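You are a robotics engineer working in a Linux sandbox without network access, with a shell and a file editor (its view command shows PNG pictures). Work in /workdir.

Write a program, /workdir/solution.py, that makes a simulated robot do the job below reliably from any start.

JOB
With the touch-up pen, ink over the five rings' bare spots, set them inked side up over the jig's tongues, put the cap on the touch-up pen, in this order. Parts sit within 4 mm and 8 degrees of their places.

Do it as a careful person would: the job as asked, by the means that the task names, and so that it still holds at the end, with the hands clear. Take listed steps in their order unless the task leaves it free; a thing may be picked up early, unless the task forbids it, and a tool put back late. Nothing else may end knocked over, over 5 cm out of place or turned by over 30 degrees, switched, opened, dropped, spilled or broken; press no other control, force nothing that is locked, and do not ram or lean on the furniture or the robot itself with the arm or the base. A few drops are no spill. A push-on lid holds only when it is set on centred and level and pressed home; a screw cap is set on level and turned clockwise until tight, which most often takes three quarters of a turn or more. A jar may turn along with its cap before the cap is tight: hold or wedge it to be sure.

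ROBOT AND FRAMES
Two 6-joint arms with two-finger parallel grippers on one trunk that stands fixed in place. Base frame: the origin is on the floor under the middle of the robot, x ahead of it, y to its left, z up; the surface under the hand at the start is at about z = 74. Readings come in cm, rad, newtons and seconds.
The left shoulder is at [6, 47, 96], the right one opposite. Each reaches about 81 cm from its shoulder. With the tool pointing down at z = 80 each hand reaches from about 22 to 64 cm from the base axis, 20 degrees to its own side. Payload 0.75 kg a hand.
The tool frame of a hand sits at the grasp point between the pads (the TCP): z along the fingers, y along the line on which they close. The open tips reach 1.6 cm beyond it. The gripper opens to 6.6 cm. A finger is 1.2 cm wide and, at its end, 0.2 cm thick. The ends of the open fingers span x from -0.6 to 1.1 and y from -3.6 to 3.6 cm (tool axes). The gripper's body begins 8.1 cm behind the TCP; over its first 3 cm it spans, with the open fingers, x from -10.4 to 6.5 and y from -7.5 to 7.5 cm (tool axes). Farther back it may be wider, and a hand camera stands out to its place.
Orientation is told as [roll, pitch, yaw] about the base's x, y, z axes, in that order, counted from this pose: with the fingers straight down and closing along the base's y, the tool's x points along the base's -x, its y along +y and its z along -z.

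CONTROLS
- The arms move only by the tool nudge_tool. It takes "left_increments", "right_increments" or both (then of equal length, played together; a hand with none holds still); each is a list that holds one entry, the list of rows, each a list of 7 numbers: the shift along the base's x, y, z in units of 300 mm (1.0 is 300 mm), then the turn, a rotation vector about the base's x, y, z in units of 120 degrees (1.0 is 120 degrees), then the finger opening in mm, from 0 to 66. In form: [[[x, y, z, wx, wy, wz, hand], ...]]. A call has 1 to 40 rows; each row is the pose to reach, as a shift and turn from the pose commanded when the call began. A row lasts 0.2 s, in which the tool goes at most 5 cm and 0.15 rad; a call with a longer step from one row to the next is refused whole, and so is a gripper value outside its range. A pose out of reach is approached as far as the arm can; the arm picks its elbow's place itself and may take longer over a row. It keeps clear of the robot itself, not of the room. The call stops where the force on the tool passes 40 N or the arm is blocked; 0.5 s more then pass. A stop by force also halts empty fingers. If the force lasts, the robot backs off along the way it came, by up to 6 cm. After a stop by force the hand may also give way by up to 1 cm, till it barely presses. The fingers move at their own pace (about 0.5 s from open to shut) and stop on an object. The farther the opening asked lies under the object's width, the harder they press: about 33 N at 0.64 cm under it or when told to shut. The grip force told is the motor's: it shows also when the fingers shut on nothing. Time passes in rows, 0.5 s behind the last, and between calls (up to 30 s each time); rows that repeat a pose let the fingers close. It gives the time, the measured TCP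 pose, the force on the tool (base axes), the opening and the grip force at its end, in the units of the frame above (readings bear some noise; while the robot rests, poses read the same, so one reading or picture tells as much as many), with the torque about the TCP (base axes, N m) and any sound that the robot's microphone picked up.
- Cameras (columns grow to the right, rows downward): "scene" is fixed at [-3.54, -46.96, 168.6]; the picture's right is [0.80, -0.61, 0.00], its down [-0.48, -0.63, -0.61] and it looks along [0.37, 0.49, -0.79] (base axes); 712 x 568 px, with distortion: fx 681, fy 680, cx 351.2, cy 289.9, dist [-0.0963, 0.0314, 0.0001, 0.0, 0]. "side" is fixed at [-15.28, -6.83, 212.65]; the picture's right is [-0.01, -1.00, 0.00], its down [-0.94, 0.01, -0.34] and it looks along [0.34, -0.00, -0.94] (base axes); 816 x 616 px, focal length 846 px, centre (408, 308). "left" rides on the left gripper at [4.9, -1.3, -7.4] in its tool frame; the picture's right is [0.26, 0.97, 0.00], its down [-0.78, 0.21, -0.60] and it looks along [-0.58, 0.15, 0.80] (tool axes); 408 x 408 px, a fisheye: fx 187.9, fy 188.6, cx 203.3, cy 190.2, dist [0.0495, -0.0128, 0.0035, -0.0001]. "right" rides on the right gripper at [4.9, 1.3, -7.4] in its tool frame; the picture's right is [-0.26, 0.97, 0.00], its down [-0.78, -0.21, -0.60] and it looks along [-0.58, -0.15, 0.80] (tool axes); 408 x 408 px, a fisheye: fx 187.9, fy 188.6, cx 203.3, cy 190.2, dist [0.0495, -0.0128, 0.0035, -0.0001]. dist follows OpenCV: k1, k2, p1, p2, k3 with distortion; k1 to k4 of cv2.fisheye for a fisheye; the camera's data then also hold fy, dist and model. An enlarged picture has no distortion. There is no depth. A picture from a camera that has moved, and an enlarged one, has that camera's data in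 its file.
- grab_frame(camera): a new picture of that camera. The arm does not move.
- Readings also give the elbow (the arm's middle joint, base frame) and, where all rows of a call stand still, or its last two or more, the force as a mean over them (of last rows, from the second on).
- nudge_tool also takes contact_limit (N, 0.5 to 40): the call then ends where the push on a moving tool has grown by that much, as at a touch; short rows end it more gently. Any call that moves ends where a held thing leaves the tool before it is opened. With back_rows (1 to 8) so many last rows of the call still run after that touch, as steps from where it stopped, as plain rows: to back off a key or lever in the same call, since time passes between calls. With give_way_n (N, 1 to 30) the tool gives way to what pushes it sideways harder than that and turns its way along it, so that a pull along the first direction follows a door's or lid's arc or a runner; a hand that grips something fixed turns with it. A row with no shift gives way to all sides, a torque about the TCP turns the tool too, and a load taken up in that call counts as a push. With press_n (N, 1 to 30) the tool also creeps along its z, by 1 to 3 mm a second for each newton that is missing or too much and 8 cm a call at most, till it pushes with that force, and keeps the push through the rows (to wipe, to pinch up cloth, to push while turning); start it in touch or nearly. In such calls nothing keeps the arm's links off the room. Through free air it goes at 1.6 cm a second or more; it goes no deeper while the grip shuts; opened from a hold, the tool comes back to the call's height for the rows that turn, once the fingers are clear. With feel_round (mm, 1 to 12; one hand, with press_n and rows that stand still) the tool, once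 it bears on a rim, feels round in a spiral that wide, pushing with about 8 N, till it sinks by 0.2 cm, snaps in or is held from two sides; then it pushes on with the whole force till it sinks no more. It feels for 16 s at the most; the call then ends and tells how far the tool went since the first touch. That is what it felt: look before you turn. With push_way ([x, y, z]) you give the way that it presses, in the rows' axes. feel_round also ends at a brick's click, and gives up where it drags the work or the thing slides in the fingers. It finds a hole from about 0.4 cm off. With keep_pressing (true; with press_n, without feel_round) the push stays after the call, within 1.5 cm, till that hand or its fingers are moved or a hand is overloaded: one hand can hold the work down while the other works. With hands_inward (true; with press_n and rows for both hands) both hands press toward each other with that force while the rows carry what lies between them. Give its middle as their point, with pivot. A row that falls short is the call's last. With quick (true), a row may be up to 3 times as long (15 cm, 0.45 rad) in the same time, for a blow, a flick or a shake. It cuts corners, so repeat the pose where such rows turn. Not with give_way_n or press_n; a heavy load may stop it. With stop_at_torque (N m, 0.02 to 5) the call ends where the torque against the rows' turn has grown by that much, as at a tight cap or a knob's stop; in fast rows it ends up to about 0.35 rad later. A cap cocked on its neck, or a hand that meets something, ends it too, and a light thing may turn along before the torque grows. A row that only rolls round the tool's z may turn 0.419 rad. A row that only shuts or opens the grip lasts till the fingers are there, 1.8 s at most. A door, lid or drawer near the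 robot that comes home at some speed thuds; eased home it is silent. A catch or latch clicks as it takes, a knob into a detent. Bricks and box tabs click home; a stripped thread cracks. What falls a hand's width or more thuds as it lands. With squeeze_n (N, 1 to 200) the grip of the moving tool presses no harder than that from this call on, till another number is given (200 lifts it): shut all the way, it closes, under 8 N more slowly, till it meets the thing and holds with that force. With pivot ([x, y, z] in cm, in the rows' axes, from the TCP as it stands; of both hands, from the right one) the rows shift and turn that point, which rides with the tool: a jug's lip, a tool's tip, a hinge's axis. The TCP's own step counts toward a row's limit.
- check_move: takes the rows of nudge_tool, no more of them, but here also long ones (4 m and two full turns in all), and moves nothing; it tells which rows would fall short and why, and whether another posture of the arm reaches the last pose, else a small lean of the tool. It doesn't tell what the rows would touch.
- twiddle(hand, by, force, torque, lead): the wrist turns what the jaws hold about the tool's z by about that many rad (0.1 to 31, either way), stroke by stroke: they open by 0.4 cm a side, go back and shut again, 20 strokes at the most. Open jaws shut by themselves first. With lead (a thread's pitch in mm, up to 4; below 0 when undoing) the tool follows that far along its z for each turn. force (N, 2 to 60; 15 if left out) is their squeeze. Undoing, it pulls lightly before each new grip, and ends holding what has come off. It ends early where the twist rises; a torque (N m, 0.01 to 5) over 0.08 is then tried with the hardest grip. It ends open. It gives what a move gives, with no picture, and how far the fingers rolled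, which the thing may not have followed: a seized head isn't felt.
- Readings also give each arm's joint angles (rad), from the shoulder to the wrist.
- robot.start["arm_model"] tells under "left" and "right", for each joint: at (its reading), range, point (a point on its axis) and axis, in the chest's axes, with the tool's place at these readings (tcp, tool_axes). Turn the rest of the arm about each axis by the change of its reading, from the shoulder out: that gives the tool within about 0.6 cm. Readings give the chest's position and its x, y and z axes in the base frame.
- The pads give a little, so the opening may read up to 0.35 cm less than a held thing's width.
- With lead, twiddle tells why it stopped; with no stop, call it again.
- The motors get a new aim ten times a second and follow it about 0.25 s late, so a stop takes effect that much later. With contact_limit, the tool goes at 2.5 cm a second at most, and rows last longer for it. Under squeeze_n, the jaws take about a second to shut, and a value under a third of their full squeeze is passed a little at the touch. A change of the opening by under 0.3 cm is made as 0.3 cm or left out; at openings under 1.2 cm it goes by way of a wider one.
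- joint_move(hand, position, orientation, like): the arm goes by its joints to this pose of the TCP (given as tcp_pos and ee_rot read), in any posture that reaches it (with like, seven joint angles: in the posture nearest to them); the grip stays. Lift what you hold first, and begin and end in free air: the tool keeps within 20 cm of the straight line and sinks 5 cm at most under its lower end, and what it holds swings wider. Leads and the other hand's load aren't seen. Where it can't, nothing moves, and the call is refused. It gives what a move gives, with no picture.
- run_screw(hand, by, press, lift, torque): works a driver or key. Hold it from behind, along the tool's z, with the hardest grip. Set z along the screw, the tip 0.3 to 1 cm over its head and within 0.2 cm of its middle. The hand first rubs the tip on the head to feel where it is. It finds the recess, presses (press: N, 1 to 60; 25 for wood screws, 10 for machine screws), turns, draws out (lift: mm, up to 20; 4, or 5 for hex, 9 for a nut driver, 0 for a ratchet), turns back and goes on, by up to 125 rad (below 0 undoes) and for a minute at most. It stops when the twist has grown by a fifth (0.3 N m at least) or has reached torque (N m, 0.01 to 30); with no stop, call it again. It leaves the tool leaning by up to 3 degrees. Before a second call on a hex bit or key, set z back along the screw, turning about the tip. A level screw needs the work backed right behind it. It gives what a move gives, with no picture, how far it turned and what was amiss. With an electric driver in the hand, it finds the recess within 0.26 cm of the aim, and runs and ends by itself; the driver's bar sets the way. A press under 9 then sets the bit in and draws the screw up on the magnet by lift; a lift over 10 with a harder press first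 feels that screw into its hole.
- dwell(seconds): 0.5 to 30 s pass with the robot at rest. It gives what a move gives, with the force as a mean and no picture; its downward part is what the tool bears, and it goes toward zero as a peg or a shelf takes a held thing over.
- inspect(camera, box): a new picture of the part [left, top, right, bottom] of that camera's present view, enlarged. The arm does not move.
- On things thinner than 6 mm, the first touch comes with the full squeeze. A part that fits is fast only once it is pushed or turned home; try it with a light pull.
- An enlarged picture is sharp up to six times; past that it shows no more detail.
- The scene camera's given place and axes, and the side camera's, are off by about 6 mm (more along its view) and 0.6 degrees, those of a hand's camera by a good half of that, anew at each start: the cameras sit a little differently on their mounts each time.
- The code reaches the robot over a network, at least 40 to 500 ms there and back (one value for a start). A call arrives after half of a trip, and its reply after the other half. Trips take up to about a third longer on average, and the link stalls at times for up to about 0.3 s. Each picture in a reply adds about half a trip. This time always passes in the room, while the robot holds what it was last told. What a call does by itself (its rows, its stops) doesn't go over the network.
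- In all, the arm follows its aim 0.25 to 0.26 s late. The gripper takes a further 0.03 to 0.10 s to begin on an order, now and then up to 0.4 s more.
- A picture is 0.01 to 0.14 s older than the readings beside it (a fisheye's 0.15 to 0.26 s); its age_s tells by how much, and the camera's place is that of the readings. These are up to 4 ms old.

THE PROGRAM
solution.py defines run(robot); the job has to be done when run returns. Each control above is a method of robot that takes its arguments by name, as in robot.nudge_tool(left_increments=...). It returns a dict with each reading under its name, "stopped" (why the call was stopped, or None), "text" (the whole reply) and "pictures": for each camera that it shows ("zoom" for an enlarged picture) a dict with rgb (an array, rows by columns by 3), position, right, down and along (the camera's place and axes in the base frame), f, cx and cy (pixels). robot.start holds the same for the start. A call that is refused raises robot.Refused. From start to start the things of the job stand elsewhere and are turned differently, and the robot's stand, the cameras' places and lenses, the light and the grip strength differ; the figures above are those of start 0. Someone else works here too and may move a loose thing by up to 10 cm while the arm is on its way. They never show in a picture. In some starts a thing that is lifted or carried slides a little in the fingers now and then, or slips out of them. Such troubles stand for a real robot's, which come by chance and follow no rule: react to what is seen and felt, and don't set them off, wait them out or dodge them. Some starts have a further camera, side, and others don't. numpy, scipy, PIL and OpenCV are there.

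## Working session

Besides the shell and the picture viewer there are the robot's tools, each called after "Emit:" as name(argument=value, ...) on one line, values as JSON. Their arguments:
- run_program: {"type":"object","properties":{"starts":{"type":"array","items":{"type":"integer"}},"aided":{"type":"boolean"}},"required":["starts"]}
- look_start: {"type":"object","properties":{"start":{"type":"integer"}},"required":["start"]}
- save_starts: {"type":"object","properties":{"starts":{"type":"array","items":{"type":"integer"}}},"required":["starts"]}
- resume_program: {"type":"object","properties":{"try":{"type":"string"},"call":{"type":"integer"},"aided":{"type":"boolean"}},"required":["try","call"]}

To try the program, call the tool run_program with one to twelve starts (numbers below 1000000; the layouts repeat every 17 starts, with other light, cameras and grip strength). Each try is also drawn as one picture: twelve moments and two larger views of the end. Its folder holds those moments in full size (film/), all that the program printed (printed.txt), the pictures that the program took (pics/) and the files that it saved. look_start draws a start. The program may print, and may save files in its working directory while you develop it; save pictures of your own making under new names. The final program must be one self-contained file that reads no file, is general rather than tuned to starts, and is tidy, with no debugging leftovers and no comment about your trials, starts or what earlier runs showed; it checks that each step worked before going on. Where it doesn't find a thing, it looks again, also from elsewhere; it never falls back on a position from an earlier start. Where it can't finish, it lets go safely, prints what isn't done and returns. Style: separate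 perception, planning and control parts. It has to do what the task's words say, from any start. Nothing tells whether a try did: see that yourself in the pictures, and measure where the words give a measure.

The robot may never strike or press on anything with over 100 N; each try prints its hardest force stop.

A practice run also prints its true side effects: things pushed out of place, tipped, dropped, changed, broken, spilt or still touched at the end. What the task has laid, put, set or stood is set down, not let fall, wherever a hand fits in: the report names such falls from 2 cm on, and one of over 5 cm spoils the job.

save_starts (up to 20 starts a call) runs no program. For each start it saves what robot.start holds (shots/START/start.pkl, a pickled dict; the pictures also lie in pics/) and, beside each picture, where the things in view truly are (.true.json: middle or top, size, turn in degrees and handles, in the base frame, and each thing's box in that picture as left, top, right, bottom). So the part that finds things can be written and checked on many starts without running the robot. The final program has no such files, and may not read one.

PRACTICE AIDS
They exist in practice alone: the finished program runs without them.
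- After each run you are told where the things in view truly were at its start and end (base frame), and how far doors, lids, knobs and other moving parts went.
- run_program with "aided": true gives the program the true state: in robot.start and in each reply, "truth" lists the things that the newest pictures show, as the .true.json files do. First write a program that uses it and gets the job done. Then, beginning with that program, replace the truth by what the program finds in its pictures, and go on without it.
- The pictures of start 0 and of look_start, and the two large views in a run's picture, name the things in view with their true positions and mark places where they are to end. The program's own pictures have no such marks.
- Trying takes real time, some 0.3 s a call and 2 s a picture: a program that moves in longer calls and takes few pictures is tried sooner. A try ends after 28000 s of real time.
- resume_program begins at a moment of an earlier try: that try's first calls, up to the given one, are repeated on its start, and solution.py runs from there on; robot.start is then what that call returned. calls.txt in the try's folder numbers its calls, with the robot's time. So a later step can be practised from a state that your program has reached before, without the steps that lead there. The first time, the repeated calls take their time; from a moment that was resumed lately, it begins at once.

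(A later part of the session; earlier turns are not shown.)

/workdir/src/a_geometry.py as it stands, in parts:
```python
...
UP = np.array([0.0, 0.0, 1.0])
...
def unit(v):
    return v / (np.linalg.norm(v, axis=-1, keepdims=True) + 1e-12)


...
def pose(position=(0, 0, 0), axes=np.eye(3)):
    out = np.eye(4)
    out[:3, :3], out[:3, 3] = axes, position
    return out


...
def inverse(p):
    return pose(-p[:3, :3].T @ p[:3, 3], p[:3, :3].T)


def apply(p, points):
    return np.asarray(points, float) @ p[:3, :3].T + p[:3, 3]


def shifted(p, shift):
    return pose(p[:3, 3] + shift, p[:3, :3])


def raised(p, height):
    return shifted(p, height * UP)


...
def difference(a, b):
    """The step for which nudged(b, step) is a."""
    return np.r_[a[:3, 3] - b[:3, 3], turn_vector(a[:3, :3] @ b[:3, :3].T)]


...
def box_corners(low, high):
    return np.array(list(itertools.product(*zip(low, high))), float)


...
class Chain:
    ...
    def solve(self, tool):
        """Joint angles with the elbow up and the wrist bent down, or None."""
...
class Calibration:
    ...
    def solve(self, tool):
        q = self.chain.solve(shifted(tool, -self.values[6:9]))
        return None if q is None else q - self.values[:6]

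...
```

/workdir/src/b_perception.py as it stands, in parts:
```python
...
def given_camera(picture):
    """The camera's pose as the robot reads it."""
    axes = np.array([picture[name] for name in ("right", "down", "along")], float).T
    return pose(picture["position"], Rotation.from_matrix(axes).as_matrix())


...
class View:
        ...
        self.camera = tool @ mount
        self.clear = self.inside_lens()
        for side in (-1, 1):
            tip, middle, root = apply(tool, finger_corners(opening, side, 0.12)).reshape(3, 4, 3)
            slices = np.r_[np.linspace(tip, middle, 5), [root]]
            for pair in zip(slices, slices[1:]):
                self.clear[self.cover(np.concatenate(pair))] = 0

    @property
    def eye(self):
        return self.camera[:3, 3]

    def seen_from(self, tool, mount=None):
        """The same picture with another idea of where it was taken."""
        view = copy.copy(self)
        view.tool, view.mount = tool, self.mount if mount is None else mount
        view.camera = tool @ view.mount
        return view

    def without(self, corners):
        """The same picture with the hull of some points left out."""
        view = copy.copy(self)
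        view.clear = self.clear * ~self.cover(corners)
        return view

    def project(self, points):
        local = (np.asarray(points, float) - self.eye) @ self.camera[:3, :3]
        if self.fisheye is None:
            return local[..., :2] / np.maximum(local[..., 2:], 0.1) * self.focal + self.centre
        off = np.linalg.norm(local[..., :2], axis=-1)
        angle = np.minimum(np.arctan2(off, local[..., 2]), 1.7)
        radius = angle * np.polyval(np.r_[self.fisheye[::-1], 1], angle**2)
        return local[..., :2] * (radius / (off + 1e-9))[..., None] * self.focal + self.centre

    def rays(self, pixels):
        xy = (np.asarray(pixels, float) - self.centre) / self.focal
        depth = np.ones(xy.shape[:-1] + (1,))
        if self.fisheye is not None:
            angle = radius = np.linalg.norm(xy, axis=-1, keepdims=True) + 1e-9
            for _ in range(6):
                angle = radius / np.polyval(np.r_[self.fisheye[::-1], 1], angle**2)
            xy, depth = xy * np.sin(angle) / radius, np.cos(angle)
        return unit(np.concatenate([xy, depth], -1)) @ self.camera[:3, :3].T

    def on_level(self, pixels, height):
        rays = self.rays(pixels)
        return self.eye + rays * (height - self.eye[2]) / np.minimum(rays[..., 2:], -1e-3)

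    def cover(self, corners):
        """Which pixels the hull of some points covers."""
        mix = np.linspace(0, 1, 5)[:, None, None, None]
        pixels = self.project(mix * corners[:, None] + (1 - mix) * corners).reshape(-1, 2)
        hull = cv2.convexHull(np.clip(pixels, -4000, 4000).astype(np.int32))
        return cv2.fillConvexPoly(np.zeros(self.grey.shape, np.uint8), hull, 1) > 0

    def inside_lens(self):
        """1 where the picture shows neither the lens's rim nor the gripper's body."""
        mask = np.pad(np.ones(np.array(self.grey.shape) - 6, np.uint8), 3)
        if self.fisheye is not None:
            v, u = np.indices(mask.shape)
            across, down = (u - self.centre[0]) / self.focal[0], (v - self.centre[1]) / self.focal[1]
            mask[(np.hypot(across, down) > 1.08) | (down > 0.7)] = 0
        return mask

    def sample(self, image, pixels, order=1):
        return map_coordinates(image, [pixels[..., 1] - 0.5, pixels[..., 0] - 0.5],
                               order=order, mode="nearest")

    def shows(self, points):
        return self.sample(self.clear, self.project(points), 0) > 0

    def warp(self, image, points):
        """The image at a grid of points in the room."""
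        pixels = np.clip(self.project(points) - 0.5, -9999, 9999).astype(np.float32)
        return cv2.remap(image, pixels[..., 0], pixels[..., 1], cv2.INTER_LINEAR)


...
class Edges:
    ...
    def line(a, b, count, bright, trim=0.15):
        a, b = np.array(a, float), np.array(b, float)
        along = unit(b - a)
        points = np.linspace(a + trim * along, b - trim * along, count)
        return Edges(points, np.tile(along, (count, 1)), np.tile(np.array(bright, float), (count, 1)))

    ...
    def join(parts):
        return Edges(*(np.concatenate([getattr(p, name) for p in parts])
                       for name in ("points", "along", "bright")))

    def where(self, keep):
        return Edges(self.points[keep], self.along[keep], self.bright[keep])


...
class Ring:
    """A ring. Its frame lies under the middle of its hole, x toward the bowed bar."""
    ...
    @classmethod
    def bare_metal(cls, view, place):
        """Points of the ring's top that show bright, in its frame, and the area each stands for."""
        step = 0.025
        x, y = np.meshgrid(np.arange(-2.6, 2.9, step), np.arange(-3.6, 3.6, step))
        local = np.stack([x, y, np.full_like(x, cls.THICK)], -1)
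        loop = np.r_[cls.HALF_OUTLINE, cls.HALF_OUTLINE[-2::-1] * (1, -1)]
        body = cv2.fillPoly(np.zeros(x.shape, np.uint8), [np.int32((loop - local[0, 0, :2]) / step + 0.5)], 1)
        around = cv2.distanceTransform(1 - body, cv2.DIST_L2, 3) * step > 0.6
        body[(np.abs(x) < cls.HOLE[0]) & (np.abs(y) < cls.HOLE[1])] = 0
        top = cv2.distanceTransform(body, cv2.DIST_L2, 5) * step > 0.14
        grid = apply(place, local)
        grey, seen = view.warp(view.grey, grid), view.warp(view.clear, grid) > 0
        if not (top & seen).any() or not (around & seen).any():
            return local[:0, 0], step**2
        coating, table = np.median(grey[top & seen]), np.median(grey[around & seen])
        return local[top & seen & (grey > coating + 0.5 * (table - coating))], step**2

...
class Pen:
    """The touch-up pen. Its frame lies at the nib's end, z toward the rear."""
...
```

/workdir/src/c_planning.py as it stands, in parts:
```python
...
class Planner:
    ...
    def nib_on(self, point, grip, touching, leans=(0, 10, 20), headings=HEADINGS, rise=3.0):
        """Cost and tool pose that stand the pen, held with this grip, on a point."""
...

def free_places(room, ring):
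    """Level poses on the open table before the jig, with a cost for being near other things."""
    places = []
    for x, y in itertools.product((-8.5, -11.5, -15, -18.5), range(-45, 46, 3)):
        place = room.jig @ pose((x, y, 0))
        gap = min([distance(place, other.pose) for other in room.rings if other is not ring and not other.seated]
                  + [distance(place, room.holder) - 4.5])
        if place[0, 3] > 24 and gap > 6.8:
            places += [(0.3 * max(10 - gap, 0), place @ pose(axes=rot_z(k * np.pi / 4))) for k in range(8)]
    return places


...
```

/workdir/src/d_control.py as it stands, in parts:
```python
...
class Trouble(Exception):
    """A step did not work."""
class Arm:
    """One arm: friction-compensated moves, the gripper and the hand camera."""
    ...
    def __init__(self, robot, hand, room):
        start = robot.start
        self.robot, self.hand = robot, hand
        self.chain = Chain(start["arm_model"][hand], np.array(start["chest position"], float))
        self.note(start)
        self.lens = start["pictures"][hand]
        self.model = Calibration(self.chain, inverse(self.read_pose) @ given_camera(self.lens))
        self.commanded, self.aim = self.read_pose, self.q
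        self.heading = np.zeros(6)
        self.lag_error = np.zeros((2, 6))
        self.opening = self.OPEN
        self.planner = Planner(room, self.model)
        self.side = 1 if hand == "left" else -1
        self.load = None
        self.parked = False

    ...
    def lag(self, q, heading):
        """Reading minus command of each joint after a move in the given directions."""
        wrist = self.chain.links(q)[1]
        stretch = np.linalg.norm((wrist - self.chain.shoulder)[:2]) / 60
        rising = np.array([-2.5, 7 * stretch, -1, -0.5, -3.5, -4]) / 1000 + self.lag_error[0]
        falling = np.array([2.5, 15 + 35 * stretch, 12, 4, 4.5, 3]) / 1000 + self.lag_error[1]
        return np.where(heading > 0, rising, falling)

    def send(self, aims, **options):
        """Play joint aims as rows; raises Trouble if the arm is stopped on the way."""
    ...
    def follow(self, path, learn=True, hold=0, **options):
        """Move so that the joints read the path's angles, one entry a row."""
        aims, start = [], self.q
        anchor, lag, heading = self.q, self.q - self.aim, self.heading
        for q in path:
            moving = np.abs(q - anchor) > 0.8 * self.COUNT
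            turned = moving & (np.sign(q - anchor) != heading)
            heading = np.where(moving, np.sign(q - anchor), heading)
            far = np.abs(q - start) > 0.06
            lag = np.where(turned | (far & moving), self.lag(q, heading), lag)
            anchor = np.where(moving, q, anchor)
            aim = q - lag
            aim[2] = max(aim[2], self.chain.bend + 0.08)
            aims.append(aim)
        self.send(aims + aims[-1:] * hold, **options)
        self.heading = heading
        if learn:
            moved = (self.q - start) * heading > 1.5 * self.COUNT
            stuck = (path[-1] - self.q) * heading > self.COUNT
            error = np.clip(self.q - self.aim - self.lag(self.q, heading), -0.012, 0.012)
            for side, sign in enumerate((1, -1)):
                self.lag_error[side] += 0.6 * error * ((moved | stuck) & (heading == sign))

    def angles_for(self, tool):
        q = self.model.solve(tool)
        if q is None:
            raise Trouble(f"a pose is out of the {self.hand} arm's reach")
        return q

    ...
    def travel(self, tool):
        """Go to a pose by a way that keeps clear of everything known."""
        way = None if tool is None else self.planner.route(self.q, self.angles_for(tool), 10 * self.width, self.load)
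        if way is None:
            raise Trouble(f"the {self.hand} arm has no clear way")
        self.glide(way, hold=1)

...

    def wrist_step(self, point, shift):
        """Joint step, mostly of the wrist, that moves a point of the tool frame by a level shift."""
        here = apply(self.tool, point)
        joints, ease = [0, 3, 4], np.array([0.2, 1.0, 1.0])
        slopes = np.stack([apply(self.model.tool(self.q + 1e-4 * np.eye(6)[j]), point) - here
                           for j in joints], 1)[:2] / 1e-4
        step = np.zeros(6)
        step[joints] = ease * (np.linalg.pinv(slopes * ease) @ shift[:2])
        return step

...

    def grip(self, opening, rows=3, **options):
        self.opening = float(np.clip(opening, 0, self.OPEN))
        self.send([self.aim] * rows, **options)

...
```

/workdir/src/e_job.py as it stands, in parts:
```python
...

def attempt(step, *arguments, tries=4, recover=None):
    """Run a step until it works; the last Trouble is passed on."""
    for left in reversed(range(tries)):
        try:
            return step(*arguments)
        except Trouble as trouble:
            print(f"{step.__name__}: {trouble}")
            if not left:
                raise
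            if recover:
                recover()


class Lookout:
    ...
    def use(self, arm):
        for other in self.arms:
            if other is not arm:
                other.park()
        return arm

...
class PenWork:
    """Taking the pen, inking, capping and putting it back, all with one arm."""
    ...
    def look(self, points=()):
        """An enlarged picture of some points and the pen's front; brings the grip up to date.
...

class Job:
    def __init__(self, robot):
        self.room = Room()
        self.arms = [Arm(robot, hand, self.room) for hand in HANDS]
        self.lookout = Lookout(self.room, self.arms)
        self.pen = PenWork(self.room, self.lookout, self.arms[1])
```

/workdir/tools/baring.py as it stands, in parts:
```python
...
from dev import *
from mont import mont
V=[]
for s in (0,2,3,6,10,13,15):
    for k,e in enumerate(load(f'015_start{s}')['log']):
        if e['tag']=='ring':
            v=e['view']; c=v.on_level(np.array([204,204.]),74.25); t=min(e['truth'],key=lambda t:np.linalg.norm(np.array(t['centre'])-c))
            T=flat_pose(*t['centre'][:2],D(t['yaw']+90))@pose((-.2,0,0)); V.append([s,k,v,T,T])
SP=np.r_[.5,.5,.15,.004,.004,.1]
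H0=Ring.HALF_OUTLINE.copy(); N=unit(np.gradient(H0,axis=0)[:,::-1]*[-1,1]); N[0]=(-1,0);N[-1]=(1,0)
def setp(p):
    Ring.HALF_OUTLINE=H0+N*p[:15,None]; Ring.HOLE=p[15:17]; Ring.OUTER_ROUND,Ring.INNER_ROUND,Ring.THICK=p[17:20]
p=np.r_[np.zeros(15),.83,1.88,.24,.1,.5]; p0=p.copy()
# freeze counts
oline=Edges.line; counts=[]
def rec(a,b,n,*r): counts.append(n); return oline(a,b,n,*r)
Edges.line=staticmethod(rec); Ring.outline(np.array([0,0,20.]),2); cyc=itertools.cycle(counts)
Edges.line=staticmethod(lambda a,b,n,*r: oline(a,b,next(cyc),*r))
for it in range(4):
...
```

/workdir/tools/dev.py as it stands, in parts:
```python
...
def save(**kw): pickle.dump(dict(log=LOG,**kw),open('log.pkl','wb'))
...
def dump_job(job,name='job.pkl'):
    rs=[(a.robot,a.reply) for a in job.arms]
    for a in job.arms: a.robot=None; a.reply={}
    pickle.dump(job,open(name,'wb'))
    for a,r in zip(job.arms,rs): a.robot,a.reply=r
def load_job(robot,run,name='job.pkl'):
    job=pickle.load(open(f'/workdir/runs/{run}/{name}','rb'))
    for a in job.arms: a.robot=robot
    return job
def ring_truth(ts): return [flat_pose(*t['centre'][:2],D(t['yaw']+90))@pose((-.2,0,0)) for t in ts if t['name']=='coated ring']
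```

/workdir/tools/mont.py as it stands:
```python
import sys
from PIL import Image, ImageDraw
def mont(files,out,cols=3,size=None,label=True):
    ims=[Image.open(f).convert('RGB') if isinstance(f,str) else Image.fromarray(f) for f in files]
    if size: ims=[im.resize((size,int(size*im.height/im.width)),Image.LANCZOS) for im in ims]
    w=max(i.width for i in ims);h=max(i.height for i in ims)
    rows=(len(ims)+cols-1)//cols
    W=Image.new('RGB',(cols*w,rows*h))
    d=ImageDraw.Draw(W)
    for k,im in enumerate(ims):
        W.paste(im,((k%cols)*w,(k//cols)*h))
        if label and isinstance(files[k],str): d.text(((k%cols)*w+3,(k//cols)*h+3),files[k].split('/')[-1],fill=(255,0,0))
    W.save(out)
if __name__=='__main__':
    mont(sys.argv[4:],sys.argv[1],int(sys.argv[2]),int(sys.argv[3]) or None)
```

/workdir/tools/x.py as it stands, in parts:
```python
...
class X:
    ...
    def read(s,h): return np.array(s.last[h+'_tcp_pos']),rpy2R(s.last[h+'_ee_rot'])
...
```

View /workdir/runs/020_start0/m.png

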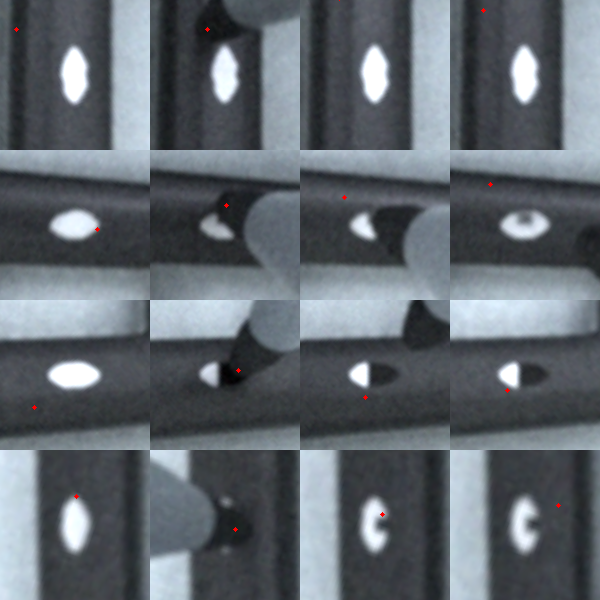

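```bash
cd /workdir; python - <<'EOF'
import re
p='src/d_control.py'; s=open(p).read()
a=s.index('    def wrist_step('); b=s.index('    def grip(')
s=s[:a]+'''    def inch(self, point, shift, twist=0.0, **options):
        """Move a point of the tool frame by a few mm, and turn the tool a little about the vertical.

        Only shoulder and wrist are used, and the shoulder rises only if the shift does, because
        its dead band is wide. A joint that turns round crosses most of its dead band at once.
        """
        here = self.tool @ pose(point)
        slopes = np.stack([difference(self.model.tool(self.q + 1e-4 * e) @ pose(point), here) for e in np.eye(6)], 1) / 1e-4
        wanted = np.r_[shift, 0, 0, twist]
        for joints, axes in (([1, 3, 4, 5], [0, 1, 2, 5]), ([3, 4, 5], [0, 1, 5])):
            step = np.zeros(6)
            step[joints] = np.linalg.solve(slopes[np.ix_(axes, joints)], wanted[axes])
            if step[1] >= 0 or shift[2] > 0:
                break
        step /= max(1, np.abs(step).max() / 0.04)
        heading = np.where(np.abs(step) > 0.3 * self.COUNT, np.sign(step), self.heading)
        band = self.lag(self.q, -1) - self.lag(self.q, 1)
        self.send([self.aim + step + 0.35 * band * (heading - self.heading)], **options)
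        self.heading = heading

    def settle(self, tool, tolerance=0.06, point=(0, 0, 0), height=0.15, twist=0.02, tries=14):
        """Correct until a point of the tool frame is where the given tool pose puts it."""
        for _ in range(tries):
            miss = apply(tool, point) - apply(self.tool, point)
            askew = difference(tool, self.tool)[3:]
            miss[2] *= abs(miss[2]) > height
            if np.linalg.norm(miss) > 0.6 or np.linalg.norm(askew) > 0.04:
                goal = self.angles_for(tool)
                self.follow([np.where(np.abs(goal - self.q) > 2 * self.COUNT, goal, self.q)])
            elif np.linalg.norm(miss) > tolerance or abs(askew[2]) > twist:
                self.inch(point, 0.7 * miss, 0.7 * askew[2])
            else:
                return True
        return False

    def lower(self, point, goal, firm, step=0.12):
        """Lower a point of the tool frame toward a goal, steering it on the way.

        If something holds it up with firm newtons, gives the force that was read without that.
        """
        free = [self.force[2]] if self.heading[1] > 0 else []
        stuck = self.force[2] + 6
        for _ in range(60):
            before = apply(self.tool, point)
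            miss = goal - before
            if miss[2] > -0.03:
                return None
            depth = np.clip(-miss[2], 0.06, step)
            self.inch(point, np.r_[0.6 * miss[:2] * (np.linalg.norm(miss[:2]) > 0.04), -depth])
            unloaded = np.median(free[-7:]) if free else stuck
            if before[2] - apply(self.tool, point)[2] > 0.6 * depth and self.force[2] < unloaded + 2 * firm:
                free.append(self.force[2])
            elif self.force[2] > unloaded + firm:
                break
        return unloaded

'''+s[b:]
s=s.replace("self.lag_error = np.zeros((2, 6))","self.lag_error = np.zeros(6)")
s=s.replace('''        rising = np.array([-2.5, 7 * stretch, -1, -0.5, -3.5, -4]) / 1000 + self.lag_error[0]
        falling = np.array([2.5, 15 + 35 * stretch, 12, 4, 4.5, 3]) / 1000 + self.lag_error[1]
        return np.where(heading > 0, rising, falling)''','''        rising = np.array([-2.5, 7 * stretch, -1, -0.5, -4.5, -4])
        falling = np.array([2.5, 15 + 35 * stretch, 12, 4, 5.5, 3])
        return np.where(heading > 0, rising, falling) / 1000 + self.lag_error''')
s=s.replace('''            error = np.clip(self.q - self.aim - self.lag(self.q, heading), -0.012, 0.012)
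            for side, sign in enumerate((1, -1)):
                self.lag_error[side] += 0.6 * error * ((moved | stuck) & (heading == sign))
''','''            error = np.clip(self.q - self.aim - self.lag(self.q, heading), -0.02, 0.02)
            self.lag_error += 0.7 * error * (moved | stuck)
''')
open(p,'w').write(s)

p='src/b_perception.py'; s=open(p).read()
s=s.replace('''    def bare_metal(cls, view, place):
        """Points of the ring's top that show bright, in its frame, and the area each stands for."""''','''    def bare_metal(cls, view, place, brightness=0.5):
        """Points of the ring's top that show bright, in its frame, and the area each stands for."""''')
s=s.replace("coating + 0.5 * (table - coating)","coating + brightness * (table - coating)")
open(p,'w').write(s)

p='src/c_planning.py'; s=open(p).read()
s=s.replace('''def free_places(room, ring):''','''def stroke_over(points, outward):
    """The two ends of a pen stroke along a bare patch; it runs outward, where the nib lightens."""
    middle = points.mean(0)
    along = np.r_[np.linalg.eigh(np.cov(points[:, :2].T))[1][:, 1], 0]
    along *= np.sign(along @ outward) or 1
    reach = (points - middle) @ along
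    return middle + along * min(reach.min() + 0.07, -0.04), middle + along * max(reach.max() - 0.04, 0.06)


def free_places(room, ring):''')
open(p,'w').write(s)

p='src/e_job.py'; s=open(p).read()
s=s.replace('''

class Job:''','''
    @property
    def nib(self):
        return apply(self.grip, Pen.NIB)

    def nib_to(self, point):
        """The present tool pose, shifted so that the nib's end is at a point."""
        return shifted(self.arm.tool, point + Pen.BALL * UP - apply(self.arm.tool, self.nib))

    def sight_ring(self, ring, slack=0.4):
        """Correct a ring's place by a picture, which it gives; Trouble if the ring is not there."""
        view = self.look(apply(ring.pose, 1.1 * Ring.CORNERS))
        fit = max((Ring.fit(view, ring.pose, s) for s in (slack / 2, slack, 2 * slack)), key=lambda fit: fit.score)
        if fit.score < 0.8 or fit.count < 30:
            raise Lost(ring)
        ring.pose = fit.pose
        return view

    def bare_rest(self, ring):
        """Lift the nib off a ring and give the points of its spot that are still bare."""
        for ahead in (0.6, 1.2, 2.0):
            outward = unit(-self.arm.tool[:3, 0] * (1, 1, 0))
            self.arm.line(raised(self.arm.tool, max(0, self.nib_to(apply(ring.pose, ring.spot) + 0.8 * UP)[2, 3] - self.arm.tool[2, 3])))
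            self.arm.line(self.nib_to(apply(ring.pose, ring.spot) + 1.5 * UP + ahead * outward))
            view = self.sight_ring(ring)
            if view.shows(apply(ring.pose, ring.spot + box_corners((-0.25, -0.25, 0), (0.25, 0.25, 0)))).all():
                points, area = Ring.bare_metal(view, ring.pose, 0.33)
                points = points[np.linalg.norm(points - ring.spot, axis=1) < 0.36]
                self.trace(view, ring, len(points) * area)  # DEV
                return points if len(points) * area > 0.0008 else points[:0]
        raise Trouble("the pen hides the bare spot")

    def draw(self, ring, patch):
        """One light stroke over a bare patch, given in the ring's frame."""
        arm = self.arm
        ends = stroke_over(patch, ring.pose[:3, :3].T @ arm.tool[:3, 2])
        arm.line(self.nib_to(apply(ring.pose, ends[0]) + 0.7 * UP))
        self.sight_ring(ring)
        arm.settle(self.nib_to(apply(ring.pose, ends[0]) + 0.4 * UP), 0.08, self.nib, 0.15, np.inf)
        unloaded = arm.lower(self.nib, apply(ring.pose, ends[0]) + (Pen.BALL - 0.3) * UP, 1.1, 0.08)
        if unloaded is None:
            note('   no touch')  # DEV
            return
        view = self.sight_ring(ring)
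        touch = view.on_level(view.project(apply(arm.tool, self.nib)), ring.pose[2, 3] + Ring.THICK + Pen.BALL)
        offset = apply(arm.tool, self.nib) - touch
        note('   touch',np.round(10*(touch-apply(ring.pose,ends[0]))[:2],1),'offset',np.round(10*offset,1),'F',arm.force[2],'free',unloaded)  # DEV
        for end in ends:
            for _ in range(10):
                miss = (apply(ring.pose, end) + offset - apply(arm.tool, self.nib))[:2]
                push = arm.force[2] - unloaded
                note('      ',np.round(10*miss,1),round(push,1))  # DEV
                if np.linalg.norm(miss) < 0.05 or push > 4.5:
                    break
                arm.inch(self.nib, np.r_[unit(miss) * min(0.8 * np.linalg.norm(miss), 0.1), -0.04 * (push < 0.9)])

    def ink(self, ring):
        """Stroke over a ring's spot until a picture shows no bare metal there."""
        arm = self.lookout.use(self.arm)
        _, tool = arm.planner.nib_on(apply(ring.pose, ring.spot), self.grip, ("table", ring))
        arm.travel(tool if tool is None else raised(tool, 2.5))
        self.sight_ring(ring, 0.6)
        for _ in range(10):
            patch = self.bare_rest(ring)
            if not len(patch):
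                ring.inked = True
                arm.line(raised(arm.tool, 2.0))
                return
            self.draw(ring, patch)
        raise Trouble("a spot stays bare")


class Job:''')
s=s.replace('''def attempt(''','''class Lost(Trouble):
    """A ring is not where it was."""

    def __init__(self, ring):
        super().__init__("a ring is not where it was")
        self.ring = ring


def note(*a): open('notes.txt','a').write(' '.join(str(x) for x in a)+'\\n')  # DEV
def attempt(''',1)
open(p,'w').write(s)
p='tools/dev.py'; s=open(p).read()
s=s.replace("    for a in job.arms: a.robot=robot\n    return job","    for a in job.arms:\n        a.robot=robot\n        if a.lag_error.ndim==2: a.lag_error=a.lag_error.mean(0)\n    return job")
s+='''
from mont import mont
IMS=[]
def trace(self,v,ring,area):
    g=np.stack(np.meshgrid(np.linspace(-.5,.5,80),np.linspace(.5,-.5,80),[0]),-1)[:,:,0]+ring.spot
    im=np.clip(v.warp(v.rgb,apply(ring.pose,g))*1.3,0,255).astype(np.uint8)
    cv2.putText(im,'%d %.1f'%(ring.tongue,100*area),(2,10),0,.35,(255,0,255),1,cv2.LINE_AA); IMS.append(im)
    note('ring',ring.tongue,'area %.2f'%(100*area),'t',self.arm.reply['time_s'])
PenWork.trace=trace
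def runner(go):
    def run(robot):
        try: go(robot)
        finally:
            save(start=robot.start)
            if IMS: mont(IMS,'m.png',12)
    return run
'''
open(p,'w').write(s)
EOF
cat > tools/exp.py <<'EOF'
from dev import *
@runner
def run(robot):
    job=load_job(robot,'018_start0'); room=job.room; pen=job.pen; arm=pen.arm
    for ring in room.rings:
        c,_=arm.planner.nib_on(apply(ring.pose,ring.spot),pen.grip,('table',ring))
        if c<8: pen.ink(ring)
    dump_job(job)
EOF
```

```text
(no output)
```

Emit:
resume_program(try="018_start0", call=68)

```text
start 0: the program crashed; ended at 301 s after 183 calls; force stops 0; side effects: tu pen is still touched; picture: runs/021_start0/film.png
truly, at the start (base frame, cm): touch-up pen middle [40.3, -33.3, 81.7], turned -101.0 degrees; drying jig middle [43.4, 4.0, 75.5], turned -90.0 degrees; coated ring middle [32.3, 22.8, 74.2], turned -115.0 degrees; coated ring middle [33.2, -17.9, 74.2], turned -4.0 degrees; coated ring middle [33.6, 5.6, 74.2], turned 152.0 degrees; coated ring middle [26.1, -3.3, 74.2], turned -51.0 degrees; coated ring middle [26.0, -19.6, 74.2], turned -13.0 degrees; pen holder middle [41.1, -30.1, 77.3], turned -101.0 degrees; pen cap middle [41.6, -27.2, 76.5], turned -101.0 degrees; ring bundle middle [39.6, -64.0, 76.1], turned -75.0 degrees
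truly, at the end (base frame, cm): touch-up pen middle [25.3, -20.7, 81.5], turned -52.0 degrees; drying jig middle [43.4, 4.0, 75.5], turned -90.0 degrees; coated ring middle [32.3, 22.8, 74.2], turned -115.0 degrees; coated ring middle [33.2, -17.9, 74.2], turned -4.0 degrees; coated ring middle [33.6, 5.6, 74.2], turned 152.0 degrees; coated ring middle [26.1, -3.3, 74.2], turned -51.0 degrees; coated ring middle [25.5, -19.4, 74.2], turned -14.0 degrees; pen cap middle [41.7, -27.0, 76.5], turned -102.0 degrees; pen holder middle [41.1, -29.8, 77.3], turned -102.0 degrees; raw slider middle [28.9, 74.5, 76.5], turned -90.0 degrees; raw rectangle ring middle [33.2, 74.5, 76.5], turned -90.0 degrees; raw d-ring middle [37.5, 74.5, 76.6], turned -90.0 degrees; raw rectangle ring middle [41.8, 74.5, 76.5], turned -90.0 degrees; casting holder middle [39.6, 74.5, 74.8], turned -90.0 degrees; raw slider middle [46.1, 74.5, 76.5], turned -90.0 degrees; raw rectangle ring middle [50.4, 74.5, 76.5], turned -90.0 degrees
Traceback (most recent call last):
  File "/workdir/tools/dev.py", line 92, in run
    try: go(robot)
         ~~^^^^^^^
  File "/workdir/tools/exp.py", line 7, in run
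    if c<8: pen.ink(ring)
            ~~~~~~~^^^^^^
  File "/workdir/src/e_job.py", line 300, in ink
    raise Trouble("a spot stays bare")
d_control.Trouble: a spot stays bare
```

```bash
cd /workdir; head -120 runs/021_start0/notes.txt
```

```text
ring 4 area 8.69 t 156.1
   touch [ 0.  -2.4] offset [ 0. -0.  0.] F 2.5 free 0.9
       [-0.   2.4] 1.6
       [0.7 0.1] 1.7
       [-0.1 -0.5] 0.1
       [-0.2 -0.4] 7.1
       [-3.6  0.2] 7.1
ring 4 area 7.63 t 171.9
   touch [ 3.7 -0. ] offset [ 0.2 -0.4  0.7] F 1.9 free 0.7
       [-3.7  0. ] 1.2
       [-1.3 -0.5] 0.0
       [-0.  1.] 2.5
       [0.9 0.2] 0.9
       [1.3 0.1] 5.4
       [-2.1  0.4] 5.4
ring 4 area 6.13 t 184.8
   touch [-0.8 -2.7] offset [ 0. -0.  0.] F 3.4 free 1.0
       [0.8 2.7] 2.4
       [1.9 1.6] 2.9
       [1.6 1. ] 1.1
       [ 1.3 -0.1] 0.9
       [ 0.7 -0.1] 4.0
       [ 0.7 -0.1] 4.1
       [ 0.7 -0.1] 5.0
       [-1.2  0.3] 5.0
ring 4 area 4.81 t 199.3
   touch [-0.2 -2.7] offset [ 0.1 -0.1  0.2] F 3.1 free 1.1
       [0.2 2.7] 2.0
       [1.2 1.6] 2.3
       [-0.6 -0.7] 1.5
       [ 2.3 -0.2] 1.2
       [ 2.  -0.7] 6.8
       [-0.1 -0.9] 6.8
ring 4 area 5.00 t 212.4
   touch [ 1.2 -1. ] offset [ 0.1 -0.2  0.3] F 7.1 free 1.4
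       [-1.2  1. ] 5.7
       [-3.5  0.7] 5.7
ring 4 area 5.31 t 225.3
   touch [-1.  -2.2] offset [ 0.1 -0.2  0.3] F 7.7 free 1.2
       [1.  2.2] 6.5
       [-1.2  2.1] 6.5
ring 4 area 5.31 t 235.7
   touch [ 0.8 -1.1] offset [ 0.2 -0.3  0.5] F 3.1 free 0.7
       [-0.8  1.1] 2.4
       [1.6 0.2] 3.0
       [1.4 0.1] 4.8
       [-0.7  0. ] 4.8
ring 4 area 4.94 t 248.0
   touch [ 0.2 -2.1] offset [ 0.1 -0.1  0.2] F 4.2 free 1.0
       [-0.2  2.1] 3.2
       [-0.3 -0.7] 1.8
       [-0.3 -0.7] 1.8
       [-0.2 -0.7] 2.1
       [ 0.1 -0.7] 2.3
       [ 0.1 -0.7] 2.1
       [ 0.1 -0.2] 4.2
       [-2.  -0.5] 4.2
       [-1.9 -0.5] 4.2
       [-1.8  0.4] 2.9
       [-1.2  0.8] 3.3
       [-0.1  0.8] 1.6
       [0.4 0.7] 2.3
       [ 0.9 -0.1] 1.5
       [0.2 0.2] 2.3
ring 4 area 5.19 t 281.0
   touch [-1.4 -2.1] offset [ 0.1 -0.2  0.2] F 5.7 free 0.6
       [1.4 2.1] 5.1
       [-1.1  1.9] 5.1
ring 4 area 5.06 t 290.6
   touch [-0.1 -1.2] offset [ 0.1 -0.2  0.4] F 3.9 free 1.05
       [0.1 1.2] 2.8
       [ 1.3 -0. ] 4.2
       [ 0.6 -0.4] 7.0
       [-1.9 -0.6] 7.0
```

View /workdir/runs/021_start0/m.png

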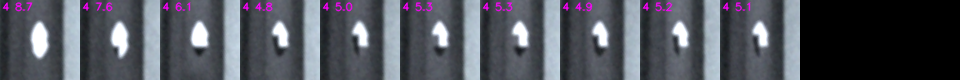

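```bash
cd /workdir; cat > tools/exp.py <<'EOF'
from dev import *
import dev
TR=[]
@runner
def run(robot):
    job=load_job(robot,'018_start0'); room=job.room; pen=job.pen; arm=pen.arm
    _inch=Arm.inch; cur={}
    def inch(self,point,shift,twist=0.,**o):
        a0=self.aim.copy(); q0=self.q.copy()
        _inch(self,point,shift,twist,**o); F=self.force.copy(); q1=self.q.copy()
        ring=cur['ring']; mod=apply(inverse(ring.pose),apply(self.tool,pen.nib))-ring.spot-Pen.BALL*UP
        v=pen.look(apply(ring.pose,Ring.CORNERS)); f=Ring.fit(v,ring.pose,.3)
        vis=apply(inverse(f.pose),apply(v.tool,pen.nib))-ring.spot-Pen.BALL*UP
        ray=apply(inverse(f.pose),v.on_level(v.project(apply(v.tool,pen.nib)),f.pose[2,3]+Ring.THICK+Pen.BALL))-ring.spot
        r=robot.dwell(seconds=.5)
        TR.append((ray if vis[2]<.12 else None))
        note('  ask',np.round(10*ring.pose[:3,:3].T@shift,1),'daim',np.round(1000*(self.aim-a0)).astype(int),'dq',np.round(1000*(q1-q0)).astype(int),'mod',np.round(10*mod,1),'vis',np.round(10*vis,1),'F %.1f %.1f'%(F[2],r['right_wrist_force'][2]))
    Arm.inch=inch
    def trace(self,v,ring,area):
        g=np.stack(np.meshgrid(np.linspace(-.5,.5,200),np.linspace(.5,-.5,200),[0]),-1)[:,:,0]+ring.spot
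        im=np.clip(v.warp(v.rgb,apply(ring.pose,g))*1.3,0,255).astype(np.uint8)
        P=np.array([(100+p[0]*200,100-p[1]*200) for p in TR if p is not None]).reshape(-1,2).astype(np.int32)
        if len(P): cv2.polylines(im,[P],False,(255,0,0),1); cv2.circle(im,tuple(map(int,P[0])),3,(0,255,0),-1)
        TR.clear(); IMS.append(im); note('area',100*area)
    PenWork.trace=trace
    for ring in room.rings[:2]:
        cur['ring']=ring
        _, tool = arm.planner.nib_on(apply(ring.pose, ring.spot), pen.grip, ("table", ring))
        note('heading in ring',ring.pose[:3,:3].T@tool[:3,2],arm.model.solve(tool))
        arm.travel(raised(tool, 2.5)); pen.sight_ring(ring,.6)
        for k in range(2):
            patch=pen.bare_rest(ring)
            if len(patch): pen.draw(ring,patch)
        pen.bare_rest(ring); arm.line(raised(arm.tool,2))
EOF
```

```text
(no output)
```

Emit:
resume_program(try="018_start0", call=68)

```text
start 0: the program ran to its end; ended at 265 s after 147 calls; force stops 0; side effects: tu pen is still touched; picture: runs/022_start0/film.png
truly, at the start (base frame, cm): touch-up pen middle [40.3, -33.3, 81.7], turned -101.0 degrees; drying jig middle [43.4, 4.0, 75.5], turned -90.0 degrees; coated ring middle [32.3, 22.8, 74.2], turned -115.0 degrees; coated ring middle [33.2, -17.9, 74.2], turned -4.0 degrees; coated ring middle [33.6, 5.6, 74.2], turned 152.0 degrees; coated ring middle [26.1, -3.3, 74.2], turned -51.0 degrees; coated ring middle [26.0, -19.6, 74.2], turned -13.0 degrees; pen holder middle [41.1, -30.1, 77.3], turned -101.0 degrees; pen cap middle [41.6, -27.2, 76.5], turned -101.0 degrees; ring bundle middle [39.6, -64.0, 76.1], turned -75.0 degrees
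truly, at the end (base frame, cm): touch-up pen middle [31.1, -17.4, 85.0], turned -72.0 degrees; drying jig middle [43.4, 4.0, 75.5], turned -90.0 degrees; coated ring middle [32.3, 22.8, 74.2], turned -115.0 degrees; coated ring middle [33.3, -17.8, 74.2], turned -4.0 degrees; coated ring middle [33.6, 5.6, 74.2], turned 152.0 degrees; coated ring middle [26.1, -3.3, 74.2], turned -51.0 degrees; coated ring middle [25.9, -19.7, 74.2], turned -13.0 degrees; pen cap middle [41.7, -27.0, 76.5], turned -102.0 degrees; pen holder middle [41.1, -29.8, 77.3], turned -102.0 degrees; raw slider middle [28.9, 74.5, 76.5], turned -90.0 degrees; raw rectangle ring middle [33.2, 74.5, 76.5], turned -90.0 degrees; raw d-ring middle [37.5, 74.5, 76.6], turned -90.0 degrees; raw rectangle ring middle [41.8, 74.5, 76.5], turned -90.0 degrees; casting holder middle [39.6, 74.5, 74.8], turned -90.0 degrees; raw slider middle [46.1, 74.5, 76.5], turned -90.0 degrees; raw rectangle ring middle [50.4, 74.5, 76.5], turned -90.0 degrees
```

```bash
cd /workdir; cut -c1-170 runs/022_start0/notes.txt | grep -v '^       \[' | tr -s ' '
```

```text
heading in ring [ 0.36 0.33 -0.87] [ 0.63 0.21 2.29 0.77 0.78 -2.09]
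area 8.625000000000002
 ask [-0.8 1.3 -2.2] daim [ 0 8 0 2 8 -2] dq [ 2 5 4 7 0 -5] mod [ 0.3 -0.3 5.1] vis [ 0.3 -2.1 4.7] F 0.2 1.5
 ask [ 0.3 -0. -0.8] daim [ 0 3 0 3 -9 -4] dq [ 1 2 -1 2 1 1] mod [-0.1 -0.5 4.3] vis [-0.6 -1.7 3.9] F 1.4 0.6
 ask [ 0.7 0.2 -0.8] daim [ 0 3 0 6 -2 -6] dq [5 2 0 2 1 3] mod [-0.8 0.3 2.7] vis [-1.5 -1. 2. ] F 0.5 1.0
 ask [ 0.8 -0.1 -0.8] daim [ 0 3 0 6 -3 -7] dq [ 6 0 -1 1 -5 6] mod [-0.2 -0.9 2.4] vis [-0.5 -1.8 1.7] F 1.2 0.7
 ask [ 0.7 0.2 -0.8] daim [ 0 3 0 6 -2 -6] dq [ 3 3 -1 4 0 1] mod [-0.3 -0.5 1.3] vis [-0.6 -1.8 1. ] F 1.0 2.9
 ask [ 0.5 0.1 -0.8] daim [ 0 3 0 5 -2 -5] dq [ 4 1 0 14 -6 -14] mod [ 2.4 -1.8 1.1] vis [ 2.2 -2.8 0.8] F 3.1 4.8
 ask [-1.3 1. -0.8] daim [ 0 2 0 -7 10 10] dq [ 3 -2 0 1 6 5] mod [ 2.2 -0.9 1.3] vis [ 1.9 -1.9 0.9] F 2.9 5.2
 touch [0.4 2.1] offset [ 0.2 -0.5 0.8] F 2.9 free 1.1
 ask [-1. -0. 0.] daim [ 0 0 0 -5 0 5] dq [ 4 -2 0 -1 2 5] mod [2. 0. 1.5] vis [ 1.6 -1.7 0.9] F 5.3 5.6
 ask [-1. -0.2 0. ] daim [ 0 0 0 -5 0 5] dq [ 4 -2 0 -2 3 9] mod [1.3 0.4 1.5] vis [ 1.4 -1.5 0.7] F 6.2 5.5
area 4.812500000000001
 ask [-0.1 1. -1.7] daim [ 0 6 0 5 0 -4] dq [ 1 -1 1 4 -4 -4] mod [ 0.8 -2.1 6.6] vis [-0.9 -1.6 5.2] F 1.9 1.2
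 ask [-0.3 2.4 -1.5] daim [ 0 7 0 6 12 -5] dq [ 4 10 2 7 12 -4] mod [-1.7 2.9 3.9] vis [-2.4 2.5 2.4] F -0.1 0.4
 ask [ 1.2 -1.3 0. ] daim [ 0 0 0 4 -13 -5] dq [ 3 1 0 8 -4 -13] mod [0. 1.9 3.3] vis [-1.7 2.2 2. ] F 1.1 0.1
 ask [ 0. -0.3 -0.8] daim [ 0 2 0 1 -2 -2] dq [ 2 -2 1 1 1 3] mod [-0.1 1.4 3.3] vis [-1.8 1.7 1.6] F 1.5 1.2
 ask [-0. -0. -0.8] daim [ 0 3 0 2 -2 -2] dq [ 3 3 0 4 -1 -1] mod [-0. 1.3 2.1] vis [-1.4 1. 1. ] F 1.7 3.2
 ask [-0. -0. -0.8] daim [ 0 3 0 2 -2 -2] dq [ 5 -1 0 1 -2 4] mod [0.3 0.9 2.5] vis [-1.2 1. 0.8] F 4.8 5.2
 touch [-1.5 0.1] offset [ 0.3 -0.6 1.1] F 4.8 free 1.4
 ask [ 0.1 -1. 0. ] daim [ 0 0 0 -4 -4 -1] dq [ 4 -2 1 2 -1 2] mod [-0.5 2.1 1.5] vis [-1.1 0.9 0.8] F 6.8 8.2
area 0.0
heading in ring [ 0.48 0.08 -0.88] [ 0.65 0.27 2.18 0.82 0.61 -1.72]
area 8.625000000000002
 ask [ 0. 1.6 -1.8] daim [ 0 5 0 5 10 -3] dq [ 3 2 2 6 3 -3] mod [-0.7 0.4 5.6] vis [-2.5 -0.2 4.8] F 0.1 -0.2
 ask [ 0.2 0.2 -0.8] daim [ 0 3 0 4 -8 -3] dq [ 1 4 -1 -1 0 12] mod [-1.8 0.8 3.8] vis [-3.6 1.1 2.9] F 1.7 1.1
 ask [ 0.9 -0. -0.8] daim [ 0 3 0 9 -2 -9] dq [ 2 4 -2 8 1 -14] mod [-1. 0.6 2.8] vis [-2.2 1.5 0.6] F 1.5 1.5
 ask [-0.1 0.3 -0.8] daim [ 0 2 0 1 0 -2] dq [ 3 1 1 4 -4 0] mod [-0.5 0.3 2.1] vis [-1.8 -0.2 1.7] F 1.5 1.2
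 ask [ 0.1 0.3 -0.8] daim [ 0 3 0 3 0 -3] dq [ 2 0 -2 1 3 3] mod [-0.2 0.4 2.1] vis [-2.2 0.3 1.2] F 1.4 1.2
 ask [ 0. -0. -0.8] daim [ 0 2 0 2 -1 -3] dq [2 0 0 3 0 1] mod [-0.5 0.6 1.7] vis [-2.2 0.4 0.9] F 2.0 0.9
 ask [ 0.4 0. -0.8] daim [ 0 3 0 5 -1 -5] dq [ 3 2 -3 -1 2 4] mod [-0.7 0.8 1.4] vis [-2.7 0.9 0.2] F 2.4 4.5
 ask [ 0. -0. -0.8] daim [ 0 2 0 2 -1 -3] dq [ 3 0 -2 -1 0 4] mod [-0.3 0.2 1.6] vis [-2.3 0.8 -0. ] F 3.9 4.5
 touch [-0.9 -0.9] offset [-0. -0. 0.] F 3.9 free 1.5
 ask [ 0.7 -0.7 0. ] daim [ 0 1 0 6 -3 -6] dq [ 2 1 -1 8 2 -5] mod [-0.4 1.8 0.3] vis [-1.5 0.7 0.2] F 5.2 5.4
 ask [-0.1 -0.8 0. ] daim [ 0 0 0 -4 -3 -1] dq [ 4 1 -1 0 0 7] mod [-0.2 2.6 -0.5] vis [-1.1 0.6 -0.1] F 9.2 7.9
area 5.000000000000001
 ask [ 0.5 1.4 -2.9] daim [ 0 9 0 12 0 -10] dq [ 2 9 -3 10 4 0] mod [ 0.8 -0.2 6. ] vis [-0.8 -0.8 4.6] F 0.3 2.1
 ask [ 0. -0. -0.8] daim [ 0 2 0 2 -1 -2] dq [ 1 1 -1 0 0 4] mod [ 0.1 -0.5 5.4] vis [-0.9 -0.9 3.9] F 0.3 1.3
 ask [ 0.6 0.2 -0.8] daim [ 0 3 0 7 -1 -6] dq [ 3 2 -2 2 -1 3] mod [ 0. -0.5 4.4] vis [-1.6 -0.6 2.7] F 1.8 0.9
 ask [ 0.7 0.2 -0.8] daim [ 0 3 0 8 -1 -7] dq [ 3 3 0 3 -3 -1] mod [-0.6 -0.2 2.5] vis [-1.6 -0.6 1.4] F 1.3 1.3
 ask [ 0.7 0.2 -0.8] daim [ 0 3 0 8 -1 -7] dq [ 1 4 0 14 2 -11] mod [0.2 0.5 1.4] vis [-0.9 -0. 0. ] F 3.1 3.9
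 touch [-0.6 -0.5] offset [-0. -0.1 0.1] F 3.1 free 0.8
 ask [ 0.4 -0.5 0. ] daim [ 0 0 0 3 -2 -4] dq [ 3 -1 -2 -3 0 6] mod [0.4 0.2 0.8] vis [-0.6 0. -0.1] F 3.6 4.2
 ask [ 0.5 -0. 0. ] daim [ 0 1 0 4 0 -4] dq [ 6 -1 -2 -3 1 6] mod [0.8 0.8 0.8] vis [-0.5 -0. -0.1] F 3.4 3.2
 ask [ 0.1 -0.4 0. ] daim [ 0 0 0 0 -1 -1] dq [ 4 -1 -4 -3 1 6] mod [1.5 0.1 1.2] vis [-0.4 -0.1 -0.2] F 3.4 2.2
 ask [ 0.8 0.6 -0. ] daim [ 0 1 0 6 9 -5] dq [ 2 1 -2 10 9 -18] mod [2.7 1.6 1.1] vis [0.8 0.7 0.1] F 1.2 2.2
 ask [-0.2 -0.8 -0.4] daim [ 0 1 0 0 -10 -1] dq [ 3 0 -3 0 -2 13] mod [3.3 0.9 1.2] vis [1. 0.1 0. ] F 4.4 3.4
 ask [-0.6 0.1 -0. ] daim [ 0 0 0 -7 0 9] dq [ 2 0 -2 -5 0 5] mod [2.9 0.2 1.2] vis [ 1. -0. -0.] F 5.6 6.5
area 0.0
```

View /workdir/runs/022_start0/m.png

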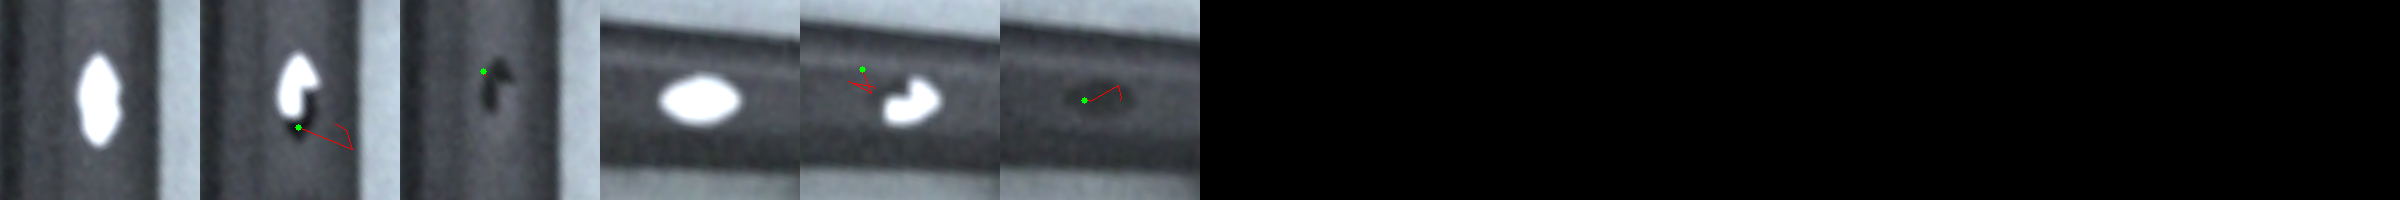

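```bash
cd /workdir; cat > tools/exp.py <<'EOF'
from dev import *
@runner
def run(robot):
    job=load_job(robot,'018_start0'); room=job.room; pen=job.pen; arm=pen.arm
    for k in range(3):
        if k: 
            ring=room.rings[2*k-2]
            _, tool = arm.planner.nib_on(apply(ring.pose, ring.spot), pen.grip, ("table", ring)); arm.travel(raised(tool, 2.5))
        r0=arm.read_pose; q0=arm.q
        for kind in ('grab','zoom','zoom2'):
            r=robot.grab_frame(camera='right') if kind=='grab' else robot.inspect(camera='right',box=[150,100,250,200] if kind=='zoom' else [200,200,300,300])
            p=r['pictures']['right' if kind=='grab' else 'zoom']
            d=difference(given_camera(p)@inverse(arm.model.given_mount),r0)
            print(kind,np.round(10*d[:3],2),np.round(1000*d[3:],1),p['position'],p['along'] if k==0 else '')
        arm.note(robot.dwell(seconds=.5)); d=difference(arm.read_pose,r0); print('dwell',np.round(10*d[:3],2),np.round(1000*d[3:],1),1000*(arm.q-q0))
    print(arm.model.given_mount, arm.lens['position'],arm.lens['along'],list(r.keys()))
EOF
```

```text
(no output)
```

Emit:
resume_program(try="018_start0", call=68)

```text
start 0: the program ran to its end; ended at 161 s after 14 calls; force stops 0; side effects: tu pen is still touched; picture: runs/023_start0/film.png
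truly, at the start (base frame, cm): touch-up pen middle [40.3, -33.3, 81.7], turned -101.0 degrees; drying jig middle [43.4, 4.0, 75.5], turned -90.0 degrees; coated ring middle [32.3, 22.8, 74.2], turned -115.0 degrees; coated ring middle [33.2, -17.9, 74.2], turned -4.0 degrees; coated ring middle [33.6, 5.6, 74.2], turned 152.0 degrees; coated ring middle [26.1, -3.3, 74.2], turned -51.0 degrees; coated ring middle [26.0, -19.6, 74.2], turned -13.0 degrees; pen holder middle [41.1, -30.1, 77.3], turned -101.0 degrees; pen cap middle [41.6, -27.2, 76.5], turned -101.0 degrees; ring bundle middle [39.6, -64.0, 76.1], turned -75.0 degrees
truly, at the end (base frame, cm): touch-up pen middle [27.6, -5.2, 84.1], turned -75.0 degrees; drying jig middle [43.4, 4.0, 75.5], turned -90.0 degrees; coated ring middle [32.3, 22.8, 74.2], turned -115.0 degrees; coated ring middle [33.2, -17.9, 74.2], turned -4.0 degrees; coated ring middle [33.6, 5.6, 74.2], turned 152.0 degrees; coated ring middle [26.1, -3.3, 74.2], turned -51.0 degrees; coated ring middle [26.0, -19.6, 74.2], turned -13.0 degrees; pen cap middle [41.7, -27.0, 76.5], turned -102.0 degrees; pen holder middle [41.1, -29.8, 77.3], turned -102.0 degrees; raw slider middle [28.9, 74.5, 76.5], turned -90.0 degrees; raw rectangle ring middle [33.2, 74.5, 76.5], turned -90.0 degrees; raw d-ring middle [37.5, 74.5, 76.6], turned -90.0 degrees; raw rectangle ring middle [41.8, 74.5, 76.5], turned -90.0 degrees; casting holder middle [39.6, 74.5, 74.8], turned -90.0 degrees; raw slider middle [46.1, 74.5, 76.5], turned -90.0 degrees; raw rectangle ring middle [50.4, 74.5, 76.5], turned -90.0 degrees
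grab [ 0.63 -0.29  0.45] [ 0.2 -1.1  0.1] [ 37.16 -39.82  95.26] [ 0.39  0.83 -0.41]
zoom [ 0.74 -0.19  0.44] [ 0.  -1.3  0.2] [ 37.17 -39.81  95.26] [ 0.39  0.83 -0.41]
zoom2 [ 0.84 -0.09  0.55] [ 0.  -1.5  0.3] [ 37.18 -39.8   95.27] [ 0.39  0.83 -0.41]
dwell [0.54 1.08 1.5 ] [ 0.9 -1.7  1.4] [ 1.91 -0.55 -4.55 -0.56  2.17  4.81]
grab [ 1.   -1.07 -0.82] [-0.2 -0.6 -1.8] [ 27.77 -28.52  89.16] 
zoom [ 1.   -1.17 -0.92] [-0.3 -0.5 -1.8] [ 27.77 -28.53  89.15] 
zoom2 [ 1.   -1.17 -0.92] [-0.3 -0.4 -1.9] [ 27.77 -28.53  89.15] 
dwell [-0.2 -0.3 -0.3] [-0.9  1.5 -1. ] [0. 0. 2. 0. 0. 0.]
grab [ 0.53 -0.94 -0.34] [-1.5 -1.1 -0.6] [ 27.05 -13.13  88.98] 
zoom [ 0.53 -0.84 -0.34] [-1.4 -1.2 -0.6] [ 27.05 -13.12  88.98] 
zoom2 [ 0.63 -0.83 -0.33] [-1.3 -1.3 -0.5] [ 27.06 -13.12  88.98] 
dwell [0.2 0.4 0.1] [ 0. -0.  2.] [ 0.  0. -1.  0.  0.  0.]
[[-0.26 -0.78 -0.58  4.78]
 [ 0.97 -0.21 -0.15  1.27]
 [ 0.   -0.6   0.8  -7.31]
 [ 0.    0.    0.    1.  ]] [ 33.25 -40.02 118.59] [ 0.57 -0.16 -0.81] ['stopped', 'text', '3.30 times; it has an f, cx and cy of its own', 'pictures']
```

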